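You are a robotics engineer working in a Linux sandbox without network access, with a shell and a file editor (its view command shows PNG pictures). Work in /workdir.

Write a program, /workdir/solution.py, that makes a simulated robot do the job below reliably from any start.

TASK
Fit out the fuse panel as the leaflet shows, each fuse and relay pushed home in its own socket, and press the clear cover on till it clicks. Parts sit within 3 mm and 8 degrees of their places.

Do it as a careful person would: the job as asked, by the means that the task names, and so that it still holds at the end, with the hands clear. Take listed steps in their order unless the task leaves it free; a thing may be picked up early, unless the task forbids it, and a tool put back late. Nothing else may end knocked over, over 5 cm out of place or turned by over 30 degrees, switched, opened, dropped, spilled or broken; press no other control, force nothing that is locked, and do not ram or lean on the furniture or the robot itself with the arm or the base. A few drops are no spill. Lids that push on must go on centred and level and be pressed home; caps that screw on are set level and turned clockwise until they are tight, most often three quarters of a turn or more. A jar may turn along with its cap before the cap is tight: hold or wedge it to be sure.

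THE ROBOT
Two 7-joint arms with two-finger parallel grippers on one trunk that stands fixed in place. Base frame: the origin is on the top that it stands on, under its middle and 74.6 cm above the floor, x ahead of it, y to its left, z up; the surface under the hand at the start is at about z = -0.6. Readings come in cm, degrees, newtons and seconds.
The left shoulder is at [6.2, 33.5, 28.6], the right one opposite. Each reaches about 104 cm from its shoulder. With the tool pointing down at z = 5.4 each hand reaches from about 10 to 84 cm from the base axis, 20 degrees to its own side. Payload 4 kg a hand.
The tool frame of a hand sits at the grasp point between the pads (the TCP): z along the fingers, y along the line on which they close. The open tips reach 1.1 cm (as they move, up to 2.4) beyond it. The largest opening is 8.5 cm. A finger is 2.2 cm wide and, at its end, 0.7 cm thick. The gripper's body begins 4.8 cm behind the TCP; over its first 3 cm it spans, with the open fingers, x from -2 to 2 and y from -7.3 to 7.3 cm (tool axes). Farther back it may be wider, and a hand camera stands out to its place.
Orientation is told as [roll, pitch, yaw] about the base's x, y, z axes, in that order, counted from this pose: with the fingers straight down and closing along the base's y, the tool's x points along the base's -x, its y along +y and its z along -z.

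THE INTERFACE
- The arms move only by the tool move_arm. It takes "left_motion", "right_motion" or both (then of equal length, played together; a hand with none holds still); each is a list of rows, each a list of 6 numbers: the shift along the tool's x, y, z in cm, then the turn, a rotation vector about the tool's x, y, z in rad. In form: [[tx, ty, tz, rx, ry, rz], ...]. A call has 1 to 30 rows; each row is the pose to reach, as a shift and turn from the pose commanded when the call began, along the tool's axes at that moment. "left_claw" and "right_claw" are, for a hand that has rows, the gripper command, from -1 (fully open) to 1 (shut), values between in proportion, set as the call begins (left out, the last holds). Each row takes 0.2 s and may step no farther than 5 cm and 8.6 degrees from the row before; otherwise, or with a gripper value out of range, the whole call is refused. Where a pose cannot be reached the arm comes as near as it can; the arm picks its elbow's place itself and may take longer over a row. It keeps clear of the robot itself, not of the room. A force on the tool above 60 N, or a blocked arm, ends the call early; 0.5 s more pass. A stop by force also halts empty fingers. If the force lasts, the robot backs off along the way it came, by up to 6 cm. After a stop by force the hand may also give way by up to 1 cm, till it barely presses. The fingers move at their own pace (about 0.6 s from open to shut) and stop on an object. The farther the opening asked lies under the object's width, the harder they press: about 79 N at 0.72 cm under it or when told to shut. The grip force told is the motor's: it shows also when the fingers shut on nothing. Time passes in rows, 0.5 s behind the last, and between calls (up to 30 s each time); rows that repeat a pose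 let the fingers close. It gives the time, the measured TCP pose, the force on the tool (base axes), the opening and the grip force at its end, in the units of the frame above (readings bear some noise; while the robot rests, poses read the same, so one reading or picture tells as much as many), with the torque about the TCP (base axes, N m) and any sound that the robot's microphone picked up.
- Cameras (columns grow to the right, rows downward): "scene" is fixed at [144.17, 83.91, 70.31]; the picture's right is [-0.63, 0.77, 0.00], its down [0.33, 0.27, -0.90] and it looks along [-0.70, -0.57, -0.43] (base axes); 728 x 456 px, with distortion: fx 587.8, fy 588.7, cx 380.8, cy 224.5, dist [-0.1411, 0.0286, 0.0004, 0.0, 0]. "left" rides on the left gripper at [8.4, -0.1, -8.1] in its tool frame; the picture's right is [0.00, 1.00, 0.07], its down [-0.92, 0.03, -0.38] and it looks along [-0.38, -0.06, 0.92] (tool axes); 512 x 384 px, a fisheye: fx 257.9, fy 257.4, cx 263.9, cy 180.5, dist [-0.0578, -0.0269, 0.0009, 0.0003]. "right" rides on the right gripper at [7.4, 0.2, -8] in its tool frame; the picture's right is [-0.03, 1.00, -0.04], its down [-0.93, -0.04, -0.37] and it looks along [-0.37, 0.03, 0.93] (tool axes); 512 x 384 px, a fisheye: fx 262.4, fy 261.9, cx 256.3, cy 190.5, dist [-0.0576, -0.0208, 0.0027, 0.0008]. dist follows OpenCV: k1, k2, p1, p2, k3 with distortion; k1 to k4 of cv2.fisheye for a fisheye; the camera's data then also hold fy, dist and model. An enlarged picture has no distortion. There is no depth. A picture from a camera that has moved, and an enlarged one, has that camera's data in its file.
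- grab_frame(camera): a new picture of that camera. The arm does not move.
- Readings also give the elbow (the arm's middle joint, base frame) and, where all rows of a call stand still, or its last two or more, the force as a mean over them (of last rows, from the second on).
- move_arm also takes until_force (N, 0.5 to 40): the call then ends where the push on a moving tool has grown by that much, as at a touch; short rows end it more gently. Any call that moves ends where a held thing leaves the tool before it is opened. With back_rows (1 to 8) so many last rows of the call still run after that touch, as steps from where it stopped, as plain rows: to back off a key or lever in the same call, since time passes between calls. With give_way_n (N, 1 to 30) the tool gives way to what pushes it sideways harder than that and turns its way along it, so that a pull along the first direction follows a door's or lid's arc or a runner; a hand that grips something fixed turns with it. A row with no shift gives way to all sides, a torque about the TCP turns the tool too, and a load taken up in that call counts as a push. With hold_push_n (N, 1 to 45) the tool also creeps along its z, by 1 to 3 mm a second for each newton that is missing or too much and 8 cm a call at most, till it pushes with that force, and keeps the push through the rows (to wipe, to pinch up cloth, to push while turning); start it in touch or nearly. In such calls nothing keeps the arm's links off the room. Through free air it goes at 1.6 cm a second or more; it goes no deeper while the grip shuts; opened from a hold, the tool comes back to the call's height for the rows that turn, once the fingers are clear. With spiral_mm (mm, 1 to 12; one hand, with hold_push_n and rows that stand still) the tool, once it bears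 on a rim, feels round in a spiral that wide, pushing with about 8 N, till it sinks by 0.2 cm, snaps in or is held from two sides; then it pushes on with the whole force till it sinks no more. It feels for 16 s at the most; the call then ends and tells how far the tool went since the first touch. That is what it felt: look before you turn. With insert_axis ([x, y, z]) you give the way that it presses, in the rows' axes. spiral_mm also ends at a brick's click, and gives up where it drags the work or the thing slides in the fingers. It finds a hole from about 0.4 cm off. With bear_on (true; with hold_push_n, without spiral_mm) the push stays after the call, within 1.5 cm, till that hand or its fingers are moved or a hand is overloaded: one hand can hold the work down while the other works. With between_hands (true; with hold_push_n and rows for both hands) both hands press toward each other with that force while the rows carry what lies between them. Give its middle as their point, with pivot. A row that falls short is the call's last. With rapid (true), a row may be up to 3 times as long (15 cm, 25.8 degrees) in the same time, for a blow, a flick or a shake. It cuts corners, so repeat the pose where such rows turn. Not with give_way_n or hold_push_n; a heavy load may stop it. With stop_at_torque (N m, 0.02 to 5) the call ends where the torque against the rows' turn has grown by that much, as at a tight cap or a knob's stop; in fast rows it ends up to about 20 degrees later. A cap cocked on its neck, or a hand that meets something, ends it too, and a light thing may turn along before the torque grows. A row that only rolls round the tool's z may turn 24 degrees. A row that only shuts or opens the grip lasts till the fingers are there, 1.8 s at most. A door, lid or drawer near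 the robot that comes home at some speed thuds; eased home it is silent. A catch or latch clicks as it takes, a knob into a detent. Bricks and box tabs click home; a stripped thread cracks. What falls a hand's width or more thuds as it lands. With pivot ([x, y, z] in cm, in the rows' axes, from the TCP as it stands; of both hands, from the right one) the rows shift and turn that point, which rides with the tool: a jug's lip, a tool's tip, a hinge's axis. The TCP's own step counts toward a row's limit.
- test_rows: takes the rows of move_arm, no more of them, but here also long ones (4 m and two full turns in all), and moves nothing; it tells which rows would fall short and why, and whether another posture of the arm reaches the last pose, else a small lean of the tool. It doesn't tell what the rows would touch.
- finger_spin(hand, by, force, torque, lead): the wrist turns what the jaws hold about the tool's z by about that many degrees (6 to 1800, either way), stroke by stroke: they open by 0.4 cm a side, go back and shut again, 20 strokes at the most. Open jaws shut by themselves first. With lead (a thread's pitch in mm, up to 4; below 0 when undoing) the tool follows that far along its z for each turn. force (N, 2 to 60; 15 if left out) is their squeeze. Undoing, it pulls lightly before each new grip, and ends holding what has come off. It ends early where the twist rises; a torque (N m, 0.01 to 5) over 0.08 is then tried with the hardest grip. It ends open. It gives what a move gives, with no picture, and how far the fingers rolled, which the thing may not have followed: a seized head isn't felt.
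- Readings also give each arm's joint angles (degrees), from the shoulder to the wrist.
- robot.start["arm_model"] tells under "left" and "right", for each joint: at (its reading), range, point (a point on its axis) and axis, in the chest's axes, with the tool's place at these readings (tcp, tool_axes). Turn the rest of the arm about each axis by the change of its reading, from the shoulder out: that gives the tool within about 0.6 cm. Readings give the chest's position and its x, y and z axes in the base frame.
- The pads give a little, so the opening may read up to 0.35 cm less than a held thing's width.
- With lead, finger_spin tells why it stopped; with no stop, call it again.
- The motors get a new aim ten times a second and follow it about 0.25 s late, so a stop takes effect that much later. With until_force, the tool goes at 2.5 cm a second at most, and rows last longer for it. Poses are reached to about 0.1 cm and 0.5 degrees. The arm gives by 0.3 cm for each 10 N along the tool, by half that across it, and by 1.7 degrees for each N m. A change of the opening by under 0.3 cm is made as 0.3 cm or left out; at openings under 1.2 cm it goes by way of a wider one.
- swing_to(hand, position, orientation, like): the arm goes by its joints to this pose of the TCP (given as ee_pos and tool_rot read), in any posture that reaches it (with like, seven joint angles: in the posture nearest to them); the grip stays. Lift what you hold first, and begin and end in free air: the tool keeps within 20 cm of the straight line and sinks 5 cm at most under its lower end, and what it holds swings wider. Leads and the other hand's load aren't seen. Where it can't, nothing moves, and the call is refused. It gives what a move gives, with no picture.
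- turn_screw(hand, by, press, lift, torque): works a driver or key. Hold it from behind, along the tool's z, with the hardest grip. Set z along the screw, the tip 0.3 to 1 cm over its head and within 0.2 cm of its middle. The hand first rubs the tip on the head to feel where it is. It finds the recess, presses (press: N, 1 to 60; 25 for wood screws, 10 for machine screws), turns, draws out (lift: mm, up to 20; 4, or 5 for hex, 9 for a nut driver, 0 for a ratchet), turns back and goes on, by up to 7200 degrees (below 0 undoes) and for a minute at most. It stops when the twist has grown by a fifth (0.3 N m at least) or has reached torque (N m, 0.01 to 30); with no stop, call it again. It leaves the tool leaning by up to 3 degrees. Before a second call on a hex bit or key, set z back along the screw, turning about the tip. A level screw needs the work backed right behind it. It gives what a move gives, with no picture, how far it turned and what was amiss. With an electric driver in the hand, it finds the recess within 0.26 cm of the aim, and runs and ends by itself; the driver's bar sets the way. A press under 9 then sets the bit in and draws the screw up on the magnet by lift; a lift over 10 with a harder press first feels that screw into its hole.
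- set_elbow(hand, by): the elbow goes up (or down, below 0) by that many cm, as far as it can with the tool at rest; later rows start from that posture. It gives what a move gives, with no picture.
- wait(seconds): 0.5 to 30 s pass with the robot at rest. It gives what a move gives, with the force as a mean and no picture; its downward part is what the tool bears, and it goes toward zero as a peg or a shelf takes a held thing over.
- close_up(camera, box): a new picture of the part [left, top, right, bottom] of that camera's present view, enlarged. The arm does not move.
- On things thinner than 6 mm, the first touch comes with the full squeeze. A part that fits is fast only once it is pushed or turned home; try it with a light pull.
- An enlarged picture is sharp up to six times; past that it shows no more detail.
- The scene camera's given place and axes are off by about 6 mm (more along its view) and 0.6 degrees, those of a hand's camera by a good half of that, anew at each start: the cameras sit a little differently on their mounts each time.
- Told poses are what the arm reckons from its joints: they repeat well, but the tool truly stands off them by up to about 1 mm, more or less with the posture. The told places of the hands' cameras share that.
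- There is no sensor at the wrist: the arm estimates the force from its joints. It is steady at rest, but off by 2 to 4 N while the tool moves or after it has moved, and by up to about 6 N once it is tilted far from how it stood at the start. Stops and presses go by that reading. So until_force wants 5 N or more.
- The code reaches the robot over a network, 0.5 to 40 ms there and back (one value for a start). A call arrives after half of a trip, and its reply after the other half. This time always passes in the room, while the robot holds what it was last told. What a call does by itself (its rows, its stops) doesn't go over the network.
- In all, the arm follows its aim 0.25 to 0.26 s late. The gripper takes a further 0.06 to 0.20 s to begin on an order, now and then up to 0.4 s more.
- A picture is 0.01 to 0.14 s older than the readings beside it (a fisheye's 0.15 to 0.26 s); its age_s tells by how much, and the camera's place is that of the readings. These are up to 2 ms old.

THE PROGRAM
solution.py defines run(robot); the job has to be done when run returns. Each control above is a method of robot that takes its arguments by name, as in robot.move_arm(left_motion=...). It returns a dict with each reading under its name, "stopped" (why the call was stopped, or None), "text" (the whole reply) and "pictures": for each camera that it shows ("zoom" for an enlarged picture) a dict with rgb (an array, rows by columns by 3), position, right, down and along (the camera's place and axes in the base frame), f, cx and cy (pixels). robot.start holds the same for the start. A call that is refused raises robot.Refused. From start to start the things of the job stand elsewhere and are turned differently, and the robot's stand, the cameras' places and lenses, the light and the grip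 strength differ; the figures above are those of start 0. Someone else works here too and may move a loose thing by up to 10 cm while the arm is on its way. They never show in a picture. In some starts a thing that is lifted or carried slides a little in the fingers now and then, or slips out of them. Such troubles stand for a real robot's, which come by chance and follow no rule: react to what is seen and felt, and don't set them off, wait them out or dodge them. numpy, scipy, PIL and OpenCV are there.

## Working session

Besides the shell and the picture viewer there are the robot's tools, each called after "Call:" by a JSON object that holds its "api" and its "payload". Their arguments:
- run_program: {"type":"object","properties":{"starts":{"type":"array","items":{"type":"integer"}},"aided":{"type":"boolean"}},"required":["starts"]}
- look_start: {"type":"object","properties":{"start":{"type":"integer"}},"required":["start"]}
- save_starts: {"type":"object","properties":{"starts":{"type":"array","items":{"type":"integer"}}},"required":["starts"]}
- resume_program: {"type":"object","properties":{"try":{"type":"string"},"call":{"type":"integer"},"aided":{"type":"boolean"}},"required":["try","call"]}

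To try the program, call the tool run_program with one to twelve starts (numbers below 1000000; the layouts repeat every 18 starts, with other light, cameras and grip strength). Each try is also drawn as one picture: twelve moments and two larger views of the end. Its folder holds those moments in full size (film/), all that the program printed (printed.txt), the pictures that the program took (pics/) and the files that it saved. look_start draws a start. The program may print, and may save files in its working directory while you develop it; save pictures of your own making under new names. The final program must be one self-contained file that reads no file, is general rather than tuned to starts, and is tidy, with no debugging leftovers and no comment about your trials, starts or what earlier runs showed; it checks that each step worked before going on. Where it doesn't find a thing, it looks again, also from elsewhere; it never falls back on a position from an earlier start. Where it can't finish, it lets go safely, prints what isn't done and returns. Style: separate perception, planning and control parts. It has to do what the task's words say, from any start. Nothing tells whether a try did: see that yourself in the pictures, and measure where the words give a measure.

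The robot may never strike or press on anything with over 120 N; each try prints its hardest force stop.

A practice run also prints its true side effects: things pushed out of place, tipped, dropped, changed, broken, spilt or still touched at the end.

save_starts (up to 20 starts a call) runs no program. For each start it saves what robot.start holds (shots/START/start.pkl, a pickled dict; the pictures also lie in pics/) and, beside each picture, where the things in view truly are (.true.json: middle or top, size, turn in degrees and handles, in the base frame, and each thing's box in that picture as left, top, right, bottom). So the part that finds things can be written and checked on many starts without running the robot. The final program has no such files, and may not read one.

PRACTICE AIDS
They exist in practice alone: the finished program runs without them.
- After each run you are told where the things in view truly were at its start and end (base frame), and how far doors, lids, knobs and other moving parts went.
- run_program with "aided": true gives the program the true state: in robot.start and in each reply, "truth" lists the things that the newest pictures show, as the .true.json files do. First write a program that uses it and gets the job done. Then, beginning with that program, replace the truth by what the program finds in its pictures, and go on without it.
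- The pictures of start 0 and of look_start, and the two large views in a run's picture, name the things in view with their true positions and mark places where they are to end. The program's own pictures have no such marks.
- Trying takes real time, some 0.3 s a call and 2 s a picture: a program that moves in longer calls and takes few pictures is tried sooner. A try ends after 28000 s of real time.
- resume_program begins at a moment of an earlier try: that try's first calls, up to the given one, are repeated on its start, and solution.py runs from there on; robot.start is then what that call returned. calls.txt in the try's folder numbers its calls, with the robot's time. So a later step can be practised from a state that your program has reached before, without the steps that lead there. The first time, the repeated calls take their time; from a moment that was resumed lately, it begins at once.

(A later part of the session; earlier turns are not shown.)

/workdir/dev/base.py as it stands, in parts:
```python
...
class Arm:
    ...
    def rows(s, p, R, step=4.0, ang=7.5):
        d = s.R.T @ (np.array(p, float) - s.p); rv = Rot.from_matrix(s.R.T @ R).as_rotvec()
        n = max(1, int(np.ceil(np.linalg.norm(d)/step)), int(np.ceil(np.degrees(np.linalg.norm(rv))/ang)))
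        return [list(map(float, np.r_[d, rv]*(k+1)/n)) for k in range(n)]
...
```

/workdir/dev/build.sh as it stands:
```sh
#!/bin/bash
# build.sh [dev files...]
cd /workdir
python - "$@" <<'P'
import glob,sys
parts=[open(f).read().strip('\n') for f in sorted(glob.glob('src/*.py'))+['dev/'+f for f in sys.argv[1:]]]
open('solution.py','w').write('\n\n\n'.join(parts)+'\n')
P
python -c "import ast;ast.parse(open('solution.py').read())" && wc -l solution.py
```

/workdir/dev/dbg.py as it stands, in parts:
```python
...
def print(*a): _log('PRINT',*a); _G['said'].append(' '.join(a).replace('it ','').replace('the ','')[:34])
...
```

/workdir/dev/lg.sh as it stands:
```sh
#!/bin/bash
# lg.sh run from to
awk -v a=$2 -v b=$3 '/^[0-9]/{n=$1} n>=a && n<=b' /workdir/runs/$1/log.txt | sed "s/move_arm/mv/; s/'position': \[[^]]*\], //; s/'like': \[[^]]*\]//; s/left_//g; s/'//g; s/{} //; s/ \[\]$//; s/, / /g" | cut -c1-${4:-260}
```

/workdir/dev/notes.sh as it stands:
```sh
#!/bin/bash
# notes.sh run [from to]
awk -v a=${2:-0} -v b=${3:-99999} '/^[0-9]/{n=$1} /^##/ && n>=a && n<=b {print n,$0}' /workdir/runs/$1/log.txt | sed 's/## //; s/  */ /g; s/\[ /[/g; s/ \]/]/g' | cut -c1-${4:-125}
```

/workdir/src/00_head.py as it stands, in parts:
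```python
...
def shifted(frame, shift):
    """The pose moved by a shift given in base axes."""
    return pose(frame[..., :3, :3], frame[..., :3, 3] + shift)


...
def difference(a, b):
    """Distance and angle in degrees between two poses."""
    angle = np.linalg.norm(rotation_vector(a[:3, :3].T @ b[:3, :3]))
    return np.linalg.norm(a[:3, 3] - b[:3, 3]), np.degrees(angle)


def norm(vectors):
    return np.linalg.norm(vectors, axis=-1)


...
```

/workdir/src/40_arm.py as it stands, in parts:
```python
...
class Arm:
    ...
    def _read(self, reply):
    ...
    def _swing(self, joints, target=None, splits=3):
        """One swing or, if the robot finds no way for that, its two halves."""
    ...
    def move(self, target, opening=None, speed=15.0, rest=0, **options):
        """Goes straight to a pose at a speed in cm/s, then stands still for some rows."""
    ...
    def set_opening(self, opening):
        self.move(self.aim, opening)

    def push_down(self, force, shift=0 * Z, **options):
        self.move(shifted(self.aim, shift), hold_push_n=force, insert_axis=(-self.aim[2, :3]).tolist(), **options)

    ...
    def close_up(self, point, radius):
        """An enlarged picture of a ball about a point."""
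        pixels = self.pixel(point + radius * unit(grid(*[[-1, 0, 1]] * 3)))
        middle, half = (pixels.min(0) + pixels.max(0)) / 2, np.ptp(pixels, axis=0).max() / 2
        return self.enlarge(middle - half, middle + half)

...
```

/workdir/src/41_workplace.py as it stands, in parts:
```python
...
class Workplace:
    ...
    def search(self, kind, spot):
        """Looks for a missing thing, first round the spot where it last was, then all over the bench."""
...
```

Call:
{"api": "resume_program", "payload": {"try": "018_start7", "call": 322}}

```text
start 7: the program ran to its end; ended at 618 s after 14 calls; force stops 0; side effects: none; picture: runs/019_start7/film.png
truly, at the start (base frame, cm): fifty amp blade fuse middle [39.3, 10.9, -0.5], turned -27.0 degrees; twenty amp blade fuse middle [64.0, 13.1, -0.5], turned -10.0 degrees; thirty amp blade fuse middle [21.2, 14.9, -0.5], turned -145.0 degrees; sixty amp blade fuse middle [20.5, -14.1, -0.5], turned -141.0 degrees; forty amp blade fuse middle [36.2, -13.5, -0.5], turned 23.0 degrees; twenty amp blade fuse middle [51.8, 12.6, -0.5], turned 131.0 degrees; thirty amp blade fuse middle [27.7, -9.4, -0.5], turned 62.0 degrees; forty amp blade fuse middle [39.4, -6.2, -0.3], turned -168.0 degrees; twenty amp blade fuse middle [28.3, 16.7, -0.5], turned -8.0 degrees; fifty amp blade fuse middle [17.5, 8.0, -0.5], turned 149.0 degrees; thirty amp blade fuse middle [11.5, -7.1, -0.5], turned -179.0 degrees; sixty amp blade fuse middle [43.3, -15.4, -0.5], turned 115.0 degrees; pump relay middle [75.6, -20.3, 0.2], turned 4.0 degrees; fan relay middle [63.6, -16.6, 0.2], turned 120.0 degrees; horn relay middle [50.3, -15.4, 0.2], turned 86.0 degrees; fan relay middle [69.1, -6.5, 0.2],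 turned -162.0 degrees
truly, at the end (base frame, cm): fifty amp blade fuse middle [39.3, 10.9, -0.5], turned -27.0 degrees; twenty amp blade fuse middle [64.0, 13.1, -0.5], turned -10.0 degrees; thirty amp blade fuse middle [21.2, 14.9, -0.5], turned -145.0 degrees; sixty amp blade fuse middle [20.5, -14.1, -0.5], turned -141.0 degrees; forty amp blade fuse middle [36.2, -13.5, -0.5], turned 23.0 degrees; twenty amp blade fuse middle [60.1, 3.4, 2.6], turned -93.0 degrees; thirty amp blade fuse middle [27.7, -9.4, -0.5], turned 62.0 degrees; forty amp blade fuse middle [39.4, -6.2, -0.3], turned -168.0 degrees; twenty amp blade fuse middle [28.3, 16.7, -0.5], turned -8.0 degrees; fifty amp blade fuse middle [17.5, 8.0, -0.5], turned 149.0 degrees; thirty amp blade fuse middle [11.5, -7.1, -0.5], turned -179.0 degrees; sixty amp blade fuse middle [43.3, -15.4, -0.5], turned 115.0 degrees; pump relay middle [58.5, -5.4, 2.9], turned -5.0 degrees; fan relay middle [45.6, -4.4, 2.9], turned 176.0 degrees; horn relay middle [49.9, -4.7, 2.9], turned 176.0 degrees; fan relay middle [54.2, -5.1, 2.9], turned 176.0 degrees
push [-0.02 -0.06 -0.38] 0.2 [-3.9 -0.8  5.7] None 589.3
wait [-0.02 -0.06 -0.38] 0.2 [-3.9 -0.8  5.8] None 591.3
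spiral [-0.28  0.13 -1.08] 0.9 [ -5.5 -10.8  11.6] None 609.1
wait [-0.26  0.13 -1.08] 0.9 [ -5.  -10.8  11.5] None 611.2
swing [-0.24  0.14 -1.08] 0.9 [-0.6 -0.8  3.8] None 613.0
open [-0.25  0.13 -1.09] 0.8 [-1.1 -0.6  3.3] None 615.0
rise [-0.33  0.11  7.91] 0.9 [-1.8  0.8  0.1] None 617.6
```

View /workdir/runs/019_start7/film.png

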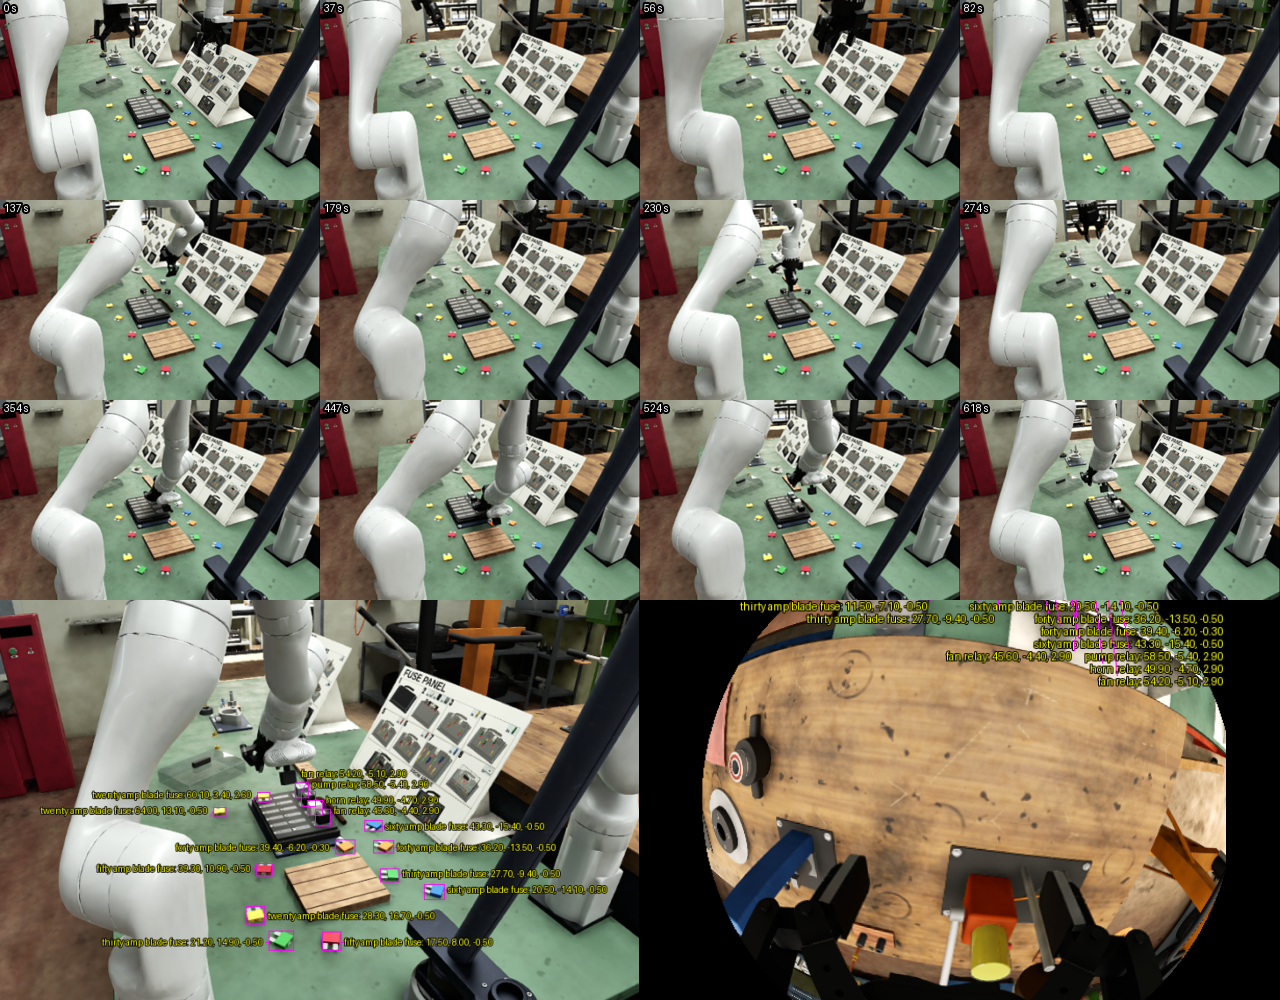

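```bash
cd /workdir && ls runs/019_start7 runs/019_start7/film; tail -16 runs/019_start7/calls.txt | cut -c1-200
```

```text
runs/019_start7:
calls.txt
film
film.png
printed.txt
solution.py

runs/019_start7/film:
00_0s.png
01_37s.png
02_56s.png
03_82s.png
04_137s.png
05_179s.png
06_230s.png
07_274s.png
08_354s.png
09_447s.png
10_524s.png
11_618s.png
321 585.1 s close_up
322 587.1 s move_arm
323 588.2 s move_arm
324 589.3 s wait
325 590.3 s wait
326 591.3 s wait
327 608.1 s move_arm
328 609.1 s wait
329 610.1 s wait
330 611.2 s wait
331 612.0 s swing_to
332 613.0 s wait
333 614.0 s move_arm
334 615.0 s wait
335 616.5 s move_arm
336 617.6 s wait
```

```bash
cd /workdir && cat > dev/e8.py <<'E'
def run(robot):
    np.set_printoptions(suppress=True)
    a=Arm.__new__(Arm); a.robot=robot; a.side='left'; a.snapped=False; a._read(robot.start); a.aim=a.tool; t0=a.tool; n=[0]
    def say(s):
        r=robot.close_up(camera='left',box=[160,190,360,384]); n[0]+=1; cv2.imwrite(f'z{n[0]}.png',r['pictures']['zoom']['rgb'][...,::-1])
        t=min(r['truth'],key=lambda t:norm(np.subtract(t['centre'],[54.4,3.5,4]))) if r.get('truth') else {}
        print(s,(a.tool-t0)[:3,3].round(2),round(difference(a.tool,t0)[1],1),a.force,a.opening,t.get('centre'),t.get('tilt'))
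    say('start')
    a.push_down(9,rest=2); say('push')
    a.push_down(9,rest=2,spiral_mm=4); say('spiral')
    a._swing(a.joints,a.tool,0); say('swing')
    a.set_opening(3.14); say('open')
    for k in range(3):
        a.move(shifted(a.aim,1*Z),speed=10); say('rise')
E
dev/build.sh e8.py
```

```text
2215 solution.py
```

Call:
{"api": "resume_program", "payload": {"try": "018_start7", "call": 322, "aided": true}}

```text
start 7: the program ran to its end; ended at 609 s after 15 calls; force stops 0; side effects: none; picture: runs/020_start7/film.png
truly, at the start (base frame, cm): fifty amp blade fuse middle [39.3, 10.9, -0.5], turned -27.0 degrees; twenty amp blade fuse middle [64.0, 13.1, -0.5], turned -10.0 degrees; thirty amp blade fuse middle [21.2, 14.9, -0.5], turned -145.0 degrees; sixty amp blade fuse middle [20.5, -14.1, -0.5], turned -141.0 degrees; forty amp blade fuse middle [36.2, -13.5, -0.5], turned 23.0 degrees; twenty amp blade fuse middle [51.8, 12.6, -0.5], turned 131.0 degrees; thirty amp blade fuse middle [27.7, -9.4, -0.5], turned 62.0 degrees; forty amp blade fuse middle [39.4, -6.2, -0.3], turned -168.0 degrees; twenty amp blade fuse middle [28.3, 16.7, -0.5], turned -8.0 degrees; fifty amp blade fuse middle [17.5, 8.0, -0.5], turned 149.0 degrees; thirty amp blade fuse middle [11.5, -7.1, -0.5], turned -179.0 degrees; sixty amp blade fuse middle [43.3, -15.4, -0.5], turned 115.0 degrees; pump relay middle [75.6, -20.3, 0.2], turned 4.0 degrees; fan relay middle [63.6, -16.6, 0.2], turned 120.0 degrees; horn relay middle [50.3, -15.4, 0.2], turned 86.0 degrees; fan relay middle [69.1, -6.5, 0.2], turned -162.0 degrees
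truly, at the end (base frame, cm): fifty amp blade fuse middle [39.3, 10.9, -0.5], turned -27.0 degrees; twenty amp blade fuse middle [64.0, 13.1, -0.5], turned -10.0 degrees; thirty amp blade fuse middle [21.2, 14.9, -0.5], turned -145.0 degrees; sixty amp blade fuse middle [20.5, -14.1, -0.5], turned -141.0 degrees; forty amp blade fuse middle [36.2, -13.5, -0.5], turned 23.0 degrees; twenty amp blade fuse middle [54.9, 3.3, 2.6], turned 158.0 degrees; thirty amp blade fuse middle [27.7, -9.4, -0.5], turned 62.0 degrees; forty amp blade fuse middle [39.4, -6.2, -0.3], turned -168.0 degrees; twenty amp blade fuse middle [28.3, 16.7, -0.5], turned -8.0 degrees; fifty amp blade fuse middle [17.5, 8.0, -0.5], turned 149.0 degrees; thirty amp blade fuse middle [11.5, -7.1, -0.5], turned -179.0 degrees; sixty amp blade fuse middle [43.3, -15.4, -0.5], turned 115.0 degrees; pump relay middle [58.5, -5.4, 2.9], turned -5.0 degrees; fan relay middle [45.6, -4.4, 2.9], turned 176.0 degrees; horn relay middle [49.9, -4.7, 2.9], turned 176.0 degrees; fan relay middle [54.2, -5.1, 2.9], turned 176.0 degrees
start [0. 0. 0.] 0.0 [-2.2 -0.5  1.3] 2.72 [57.0, 3.2, 4.0] 0
push [ 0.   -0.01 -0.27] 0.2 [-4.1 -0.1  6.5] 2.72 [57.0, 3.2, 3.8] 0
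spiral [-0.09  0.03 -1.12] 1.4 [-1.1 -2.3  8.3] 2.72 [56.8, 3.3, 3.5] 3
swing [-0.09  0.04 -1.08] 1.4 [-4.9 -1.9  2.8] 2.72 [56.8, 3.3, 3.5] 3
open [-0.1   0.05 -1.1 ] 1.4 [-4.6 -1.4  1.2] 3.12 [54.9, 3.3, 2.6] 90
rise [-0.08  0.02 -0.07] 1.4 [-3.4 -1.3  2.7] 3.12 [54.9, 3.3, 2.6] 90
rise [-0.11  0.03  0.89] 1.4 [-2.3 -1.1  1.4] 3.12 [54.9, 3.3, 2.6] 90
rise [-0.08  0.03  1.91] 1.4 [-1.7 -0.3  1.7] 3.12 [54.9, 3.3, 2.6] 90
```

```bash
cd /workdir && python -c "
import cv2,numpy as np
ims=[cv2.resize(cv2.imread(f'runs/020_start7/z{k}.png'),(420,408)) for k in range(1,7)]
cv2.imwrite('/tmp/m.png',np.vstack([np.hstack(ims[:3]),np.hstack(ims[3:])]))"
```

```text
(no output)
```

View /tmp/m.png

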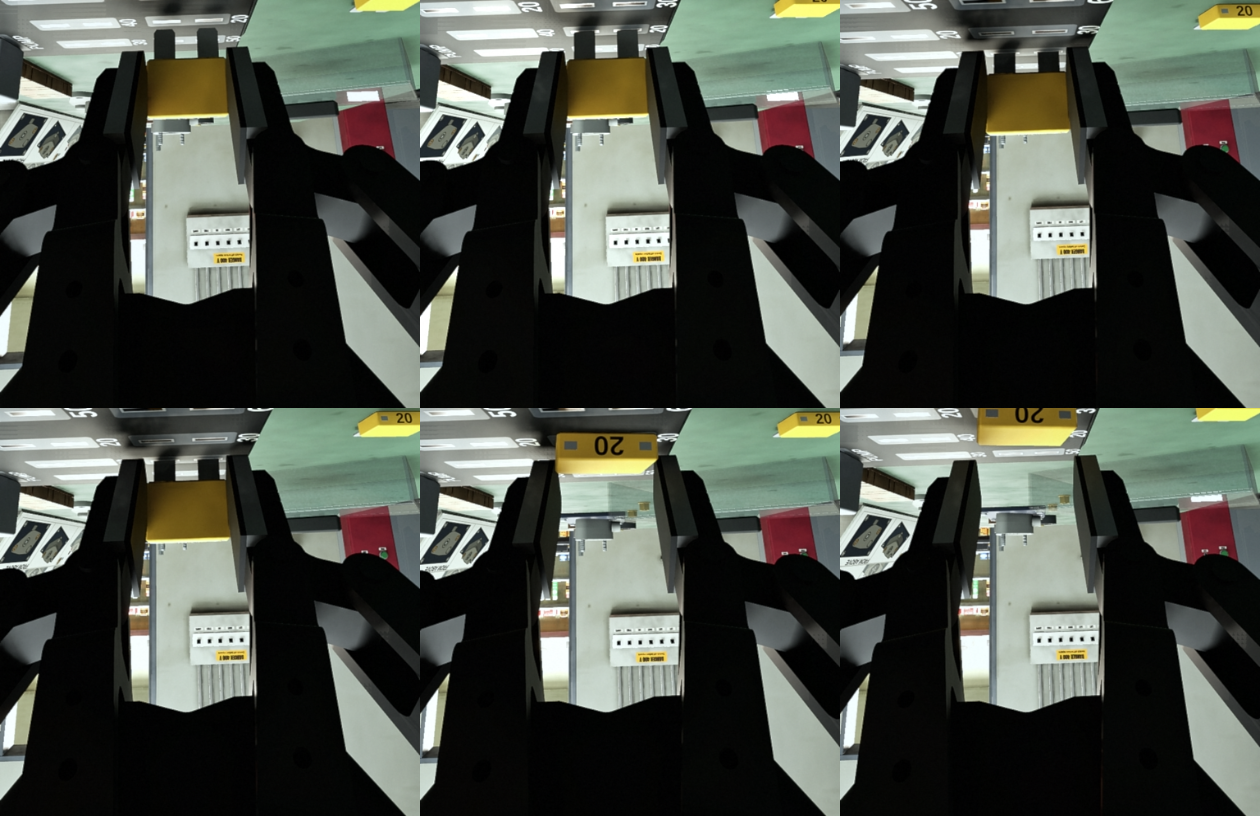

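```bash
cd /workdir && cat > dev/pr.py <<'E'
import re,glob,sys,numpy as np
for f in sorted(glob.glob('runs/%s/log.txt'%sys.argv[1])):
    L=open(f).read().split('\n'); k=0
    for i,l in enumerate(L):
        if l.startswith('## inserted'): ins=l[12:]
        if l.startswith('## press'):
            h=float(l.split()[2]); j=i-2; rows=[]
            while 'claw' not in L[j]:
                rows.append((eval(re.search(r'-> (\[[^]]*\])',L[j]).group(1))[2],eval(re.search(r'F(\[[^]]*\])',L[j]).group(1))[2])); j-=1
            z0=rows[0][0]-h; k+=1
            if k%int(sys.argv[2])==0: print(f.split('/')[1][9:],ins,'|',' '.join(f'{z-z0:.2f}:{F:.0f}' for z,F in rows[::-1]))
E
python dev/pr.py '018_start[2467]' 3
```

```text
2 15 fan -0.65 | 0.51:3 0.50:7 0.50:11 0.49:16 0.48:18 0.48:22 0.45:25 0.42:28 0.39:31 0.11:31
2 5 20 A -0.84 | 0.64:5 0.63:8 0.62:11 0.60:14 0.55:17 0.48:20 0.40:22 0.38:25 0.38:29 0.35:32 -0.02:31
2 6 30 A -0.84 | 0.60:5 0.59:10 0.59:14 0.58:18 0.44:21 0.40:25 0.39:29 0.25:30 -0.02:30
2 7 40 A -0.72 | 0.62:6 0.62:9 0.58:13 0.56:17 0.43:20 0.42:25 0.35:26 0.12:26
2 3 60 A -0.67 | 0.68:6 0.66:10 0.65:14 0.61:17 0.60:20 0.49:22 0.48:27 0.35:27 0.09:28
4 15 fan -0.75 | 0.46:3 0.44:9 0.40:12 0.40:15 0.29:18 0.01:17
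4 5 20 A -0.91 | 0.49:2 0.49:7 0.48:11 0.48:13 0.44:18 0.39:21 -0.02:20
4 6 30 A -0.94 | 0.49:3 0.47:10 0.44:14 0.37:18 0.18:18 0.01:20
4 0 50 A -0.92 | 0.51:4 0.51:8 0.50:14 0.48:17 0.42:22 -0.01:17
4 11 60 A -0.74 | 0.62:4 0.62:7 0.54:11 0.48:13 0.43:17 0.15:16 0.00:18
6 15 fan -0.64 | 0.82:9 0.75:12 0.70:16 0.46:16 0.44:20 0.43:23 0.40:27 0.35:30 0.31:33 -0.10:2
6 5 20 A -1.19 | 0.51:4 0.49:9 0.49:11 0.46:15 0.44:18 0.38:20 0.32:23 -0.06:20
6 6 30 A -0.98 | 0.42:5 0.40:9 0.39:14 0.38:17 0.33:21 0.02:20
6 7 40 A -0.84 | 0.42:4 0.42:8 0.41:13 0.40:16 0.36:20 0.06:18
6 3 60 A -0.92 | 0.47:5 0.46:9 0.46:12 0.45:16 0.37:19 0.33:22 -0.09:21
7 15 fan -0.61 | 0.49:5 0.47:8 0.43:10 0.39:13 0.39:17 0.38:21 0.32:23 0.06:24
7 1 20 A -0.7 | 0.34:1 0.07:1 -0.17:0 -0.50:1
7 8 20 A -0.96 | 0.60:5 0.55:7 0.54:10 0.53:15 0.46:17 0.46:22 0.41:24 0.40:28 -0.05:26
7 2 30 A -0.89 | 0.36:1 0.09:1 -0.18:1 -0.46:0
7 10 30 A -0.83 | 0.66:7 0.63:9 0.53:14 0.49:16 0.46:20 0.42:24 0.38:27 0.33:31 -0.07:28
7 0 50 A -0.76 | 0.79:6 0.80:8 0.76:12 0.50:12 0.50:16 0.48:20 0.44:23 0.42:27 0.41:29 0.37:32 -0.06:30
7 9 50 A -0.63 | 0.28:0 0.06:0 -0.23:-0 -0.45:0 -0.72:0
7 3 60 A -0.77 | 0.64:6 0.59:10 0.55:13 0.54:16 0.50:20 0.40:24 0.39:28 0.19:27 -0.07:28
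```

```bash
cd /workdir && cat > dev/e8.py <<'E'
def run(robot):
    np.set_printoptions(suppress=True)
    a=Arm.__new__(Arm); a.robot=robot; a.side='left'; a.snapped=False; a._read(robot.start); a.aim=a.tool; t0=a.tool; n=[0]
    def tr():
        r=robot.close_up(camera='left',box=[160,190,360,384])
        t=min(r['truth'],key=lambda t:norm(np.subtract(t['centre'],[56.4,3.5,4]))) if r.get('truth') else {}
        return t.get('centre'),t.get('tilt'),t.get('turn')
    a.set_opening(2.72-0.75); print(a.squeeze,a.opening,tr())
    for dx,dy in ((0,0),(-0.1,0),(-0.2,0),(-0.3,0),(-0.4,0),(0.1,0),(-0.15,0.15),(-0.15,-0.15),(-0.15,0.3)):
        a.move(shifted(t0,[dx,dy,0.2]),speed=3); out=[]
        for k in range(1,12):
            aim=shifted(t0,[dx,dy,-0.2*k]); a.move(aim); a.aim=aim
            out.append(f'{(t0-a.tool)[2,3]:.2f}:{a.force[2]:.0f}')
            if a.force[2]>13: break
        print(dx,dy,' '.join(out),(a.tool-t0)[:2,3].round(2),tr())
        aim=shifted(t0,[dx,dy,0.2]); a.move(aim,speed=3); a.aim=aim
E
dev/build.sh e8.py
```

```text
2217 solution.py
```

Call:
{"api": "resume_program", "payload": {"try": "018_start7", "call": 322, "aided": true}}

```text
start 7: the program ran to its end; ended at 644 s after 82 calls; force stops 0; side effects: panel fuse is still touched; picture: runs/021_start7/film.png
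truly, at the start (base frame, cm): fifty amp blade fuse middle [39.3, 10.9, -0.5], turned -27.0 degrees; twenty amp blade fuse middle [64.0, 13.1, -0.5], turned -10.0 degrees; thirty amp blade fuse middle [21.2, 14.9, -0.5], turned -145.0 degrees; sixty amp blade fuse middle [20.5, -14.1, -0.5], turned -141.0 degrees; forty amp blade fuse middle [36.2, -13.5, -0.5], turned 23.0 degrees; twenty amp blade fuse middle [51.8, 12.6, -0.5], turned 131.0 degrees; thirty amp blade fuse middle [27.7, -9.4, -0.5], turned 62.0 degrees; forty amp blade fuse middle [39.4, -6.2, -0.3], turned -168.0 degrees; twenty amp blade fuse middle [28.3, 16.7, -0.5], turned -8.0 degrees; fifty amp blade fuse middle [17.5, 8.0, -0.5], turned 149.0 degrees; thirty amp blade fuse middle [11.5, -7.1, -0.5], turned -179.0 degrees; sixty amp blade fuse middle [43.3, -15.4, -0.5], turned 115.0 degrees; pump relay middle [75.6, -20.3, 0.2], turned 4.0 degrees; fan relay middle [63.6, -16.6, 0.2], turned 120.0 degrees; horn relay middle [50.3, -15.4, 0.2], turned 86.0 degrees; fan relay middle [69.1, -6.5, 0.2], turned -162.0 degrees
truly, at the end (base frame, cm): fifty amp blade fuse middle [39.3, 10.9, -0.5], turned -27.0 degrees; twenty amp blade fuse middle [64.0, 13.1, -0.5], turned -10.0 degrees; thirty amp blade fuse middle [21.2, 14.9, -0.5], turned -145.0 degrees; sixty amp blade fuse middle [20.5, -14.1, -0.5], turned -141.0 degrees; forty amp blade fuse middle [36.2, -13.5, -0.5], turned 23.0 degrees; twenty amp blade fuse middle [56.6, 3.5, 4.2], turned 176.0 degrees; thirty amp blade fuse middle [27.7, -9.4, -0.5], turned 62.0 degrees; forty amp blade fuse middle [39.4, -6.2, -0.3], turned -168.0 degrees; twenty amp blade fuse middle [28.3, 16.7, -0.5], turned -8.0 degrees; fifty amp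 blade fuse middle [17.5, 8.0, -0.5], turned 149.0 degrees; thirty amp blade fuse middle [11.5, -7.1, -0.5], turned -179.0 degrees; sixty amp blade fuse middle [43.3, -15.4, -0.5], turned 115.0 degrees; pump relay middle [58.5, -5.4, 2.9], turned -5.0 degrees; fan relay middle [45.6, -4.4, 2.9], turned 176.0 degrees; horn relay middle [49.9, -4.7, 2.9], turned 176.0 degrees; fan relay middle [54.2, -5.1, 2.9], turned 176.0 degrees
78.0 2.72 ([56.9, 3.2, 4.0], 0, None)
0 0 0.16:1 0.27:4 0.29:7 0.41:8 0.52:10 0.57:12 0.81:12 0.82:15 [-0.07 -0.02] ([56.9, 3.2, 3.2], 0, None)
-0.1 0 0.17:1 0.32:2 0.38:4 0.42:8 0.48:9 0.53:12 0.82:12 0.83:13 [-0.07  0.01] ([56.9, 3.2, 3.2], 0, None)
-0.2 0 0.12:0 0.22:3 0.23:6 0.23:11 0.24:14 [-0.19 -0.05] ([56.8, 3.2, 3.8], 0, None)
-0.3 0 0.11:2 0.22:4 0.22:8 0.23:11 0.24:15 [-0.39 -0.05] ([56.6, 3.2, 3.8], 0, None)
-0.4 0 0.18:1 0.21:3 0.21:7 0.22:10 0.23:14 [-0.44 -0.03] ([56.5, 3.2, 3.8], 0, None)
0.1 0 0.11:2 0.26:3 0.29:8 0.44:8 0.46:11 0.60:12 0.82:13 [-0.02 -0.03] ([56.9, 3.2, 3.2], 0, None)
-0.15 0.15 0.16:2 0.22:4 0.22:8 0.23:11 0.24:14 [-0.27  0.07] ([56.7, 3.3, 3.8], 0, None)
-0.15 -0.15 0.17:1 0.22:4 0.23:7 0.23:10 0.24:14 [-0.21 -0.18] ([56.7, 3.1, 3.8], 1, None)
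-0.15 0.3 0.15:2 0.23:5 0.23:7 0.25:10 0.25:13 [-0.28  0.22] ([56.7, 3.5, 3.8], 0, None)
```

```bash
cd /workdir && grep -n "LEDGE_DEPTH\|PANEL_HEIGHT =" src/*.py | head; python dev/pr.py '018_*' 1 | grep cover; dev/notes.sh 018_start15 925 1010 150 | head -30; dev/lg.sh 018_start15 948 975 130
```

```text
src/11_panel.py:7:PANEL_HEIGHT = 3.41
src/11_panel.py:8:LEDGE_DEPTH = 0.6
src/11_panel.py:46:        blocks = [((0, 0), PANEL_HALF, 0), ((0, 0), (10.1, 7.3), -LEDGE_DEPTH), ((0, 0), (12.15, 8.0), -2.62)]
src/13_shape.py:99:        self.tip, self.stroke = -half[2] - 2 * self.shell[2], LEDGE_DEPTH * scale
11 16 cover -0.44 | 0.38:-1 0.12:-1 -0.17:2 -0.15:7 -0.15:10 -0.15:14
12 16 cover -0.56 | 0.36:0 0.15:0 -0.05:2 -0.08:8 -0.09:15 -0.10:22 -0.20:26
15 16 cover -0.59 | 0.35:-0 0.15:2 0.15:6 0.15:10 0.15:13 0.14:18 0.14:22 0.14:25 0.13:30 0.13:34 0.13:39 0.12:42 0.12:46 0.12:50
2 16 cover -0.59 | 0.43:0 0.10:0 -0.19:1 -0.19:4 -0.20:9 -0.20:12
6 16 cover -0.56 | 0.35:1 0.11:-0 -0.11:1 -0.14:5 -0.14:10 -0.15:13 -0.15:18 -0.16:23 -0.16:25 -0.17:30 -0.27:35
931 press -0.07 29.6 True
932 plan cover [82.9 5.7 3.8] left insert x tilt 40 skew 0 cost 14
934 look cover q0.73 dtip[0.05 -0.01 0.] rot[-0. -0.1 0.1] 
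940 hand cover q0.97 dtip[0.04 -0. -0.02] rot[0.1 -0.3 0.] 
946 hand cover q0.96 dtip[-0.03 0. 0.01] rot[-0.2 0. 0.] 
952 inserted 16 cover -0.59
969 press 0.12 49.6 False
970 PRINT cover: it did not snap in
970 plan cover [50.9 -1.7 6.7] left insert x tilt 0 skew 0 cost 2
972 look cover q0.30 dtip[0.15 -0.01 -0.] rot[-0.1 0.8 0.5] 
972 PRINT cover: it does not look as expected
981 inspect cover q0.00 3 [49.2 -1.6 3.8] 0.0
988 found []
988 found []
996 found []
996 found []
949 t=1805.4 mv left {until_force: 10} -> [49.97 -1.66 9.45] [0.5 39.8 177.0] F[-1.7 -2.0 0.2] op 1.36 16.8 q[57 39 5 113 -90 -27 
950 t=1823.2 mv left {hold_push_n: 9 spiral_mm: 4} -> [49.77 -1.49 8.53] [2.0 41.7 177.4] F[4.3 -12.8 6.4] op 1.4 16.5 q[58 41 6 1
951 t=1824.5 mv left {claw: 0.59} -> [49.79 -1.52 8.53] [1.9 41.7 177.4] F[-1.5 -2.3 0.2] op 1.72 0.1 q[58 41 6 116 -78 -27 32]
952 t=1826.1 mv left -> [49.61 -0.66 16.81] [0.9 40.4 177.0] F[-0.8 -1.5 -0.7] op 1.72 0.0 q[57 29 4 113 -106 -29 66]
## inserted 16 cover -0.59
953 t=1829.8 swing_to left -> [50.9 -1.72 18.82] [0.1 0.0 176.9] F[2.0 -1.9 0.0] op 1.72 0.1 q[18 47 -42 69 -149 -75 125]
954 t=1831.5 mv left {claw: 1.0} -> [50.89 -1.73 12.03] [0.1 0.0 176.9] F[0.3 -1.7 0.1] op 0.0 40.6 q[17 51 -41 74 -146 -66 122]
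955 t=1832.7 mv left -> [50.86 -1.73 10.14] [0.1 0.0 176.9] F[-0.9 -1.6 -0.1] op 0.0 40.7 q[17 53 -41 76 -145 -64 121]
956 t=1833.4 mv left -> [50.89 -1.75 9.94] [0.1 0.0 176.9] F[-1.4 -1.0 2.2] op 0.0 40.8 q[17 53 -41 76 -145 -64 121]
957 t=1834.1 mv left -> [50.91 -1.78 9.94] [0.1 0.1 176.9] F[-1.6 -0.4 5.8] op 0.0 41.0 q[17 53 -41 76 -144 -64 121]
958 t=1834.9 mv left -> [50.94 -1.8 9.94] [0.2 0.2 176.9] F[-1.1 0.5 9.8] op 0.0 41.2 q[17 53 -41 76 -144 -64 121]
959 t=1835.6 mv left -> [50.94 -1.8 9.94] [0.2 0.2 176.9] F[-2.0 1.1 13.2] op 0.0 40.5 q[17 53 -41 76 -144 -64 121]
960 t=1836.3 mv left -> [50.93 -1.8 9.93] [0.2 0.4 176.9] F[-0.8 1.1 17.5] op 0.0 40.9 q[17 53 -41 76 -144 -64 121]
961 t=1837.1 mv left -> [50.93 -1.8 9.93] [0.3 0.5 176.9] F[-1.0 0.6 21.7] op 0.0 40.7 q[17 53 -41 76 -144 -63 120]
962 t=1837.8 mv left -> [50.93 -1.8 9.93] [0.3 0.5 176.9] F[-1.6 1.5 24.9] op 0.0 40.5 q[17 53 -41 76 -144 -63 120]
963 t=1838.5 mv left -> [50.93 -1.79 9.92] [0.4 0.6 177.0] F[-2.1 1.1 29.6] op 0.0 40.5 q[17 53 -41 76 -144 -63 120]
964 t=1839.3 mv left -> [50.92 -1.79 9.92] [0.5 0.8 177.0] F[-0.8 1.0 33.7] op 0.0 40.6 q[17 53 -41 77 -144 -63 120]
965 t=1840.0 mv left -> [50.91 -1.79 9.92] [0.6 0.9 177.0] F[-1.3 1.1 38.9] op 0.0 41.1 q[17 53 -41 77 -144 -63 120]
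966 t=1840.8 mv left -> [50.91 -1.78 9.91] [0.6 0.9 177.0] F[-1.9 1.8 41.6] op 0.0 40.2 q[17 53 -41 77 -144 -63 120]
967 t=1841.5 mv left -> [50.91 -1.78 9.91] [0.7 1.0 177.0] F[-2.8 1.8 46.3] op 0.0 40.7 q[17 52 -41 77 -144 -62 120]
968 t=1842.2 mv left -> [50.91 -1.78 9.91] [0.7 1.1 177.0] F[-3.5 2.7 49.6] op 0.0 40.4 q[17 52 -41 77 -144 -62 120]
969 t=1843.4 mv left -> [50.91 -1.68 9.93] [0.1 0.0 176.9] F[0.1 -1.3 1.0] op 0.0 40.5 q[18 53 -40 76 -145 -64 121]
## press 0.12 49.6 False
970 t=1844.9 mv left -> [50.87 -1.72 18.93] [0.1 0.0 176.9] F[1.0 -2.8 -1.1] op 0.0 41.0 q[17 48 -45 69 -148 -76 124]
## PRINT cover: it did not snap in
## plan cover [50.9 -1.7  6.7] left insert x tilt 0 skew 0 cost 2
971 t=1846.5 swing_to left -> [50.86 -1.73 19.61] [0.1 0.0 176.9] F[-0.2 -2.6 -1.7] op 0.0 40.7 q[17 47 -43 68 -149 -76 125]
972 t=1848.1 mv left {claw: 0.38} -> [50.88 -1.74 15.59] [0.1 0.0 176.9] F[0.7 -0.5 0.3] op 2.68 0.1 q[17 49 -43 72 -147 -71 123]
## look cover q0.30 dtip[ 0.15 -0.01 -0.  ] rot[-0.1  0.8  0.5] 
## PRINT cover: it does not look as expected
975 t=1850.0 swing_to left -> [44.37 -1.62 30.87] [0.0 10.3 179.8] F[0.7 -1.8 -0.7] op 2.68 0.1 q[16 32 -53 76 -145 -80 111]
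```

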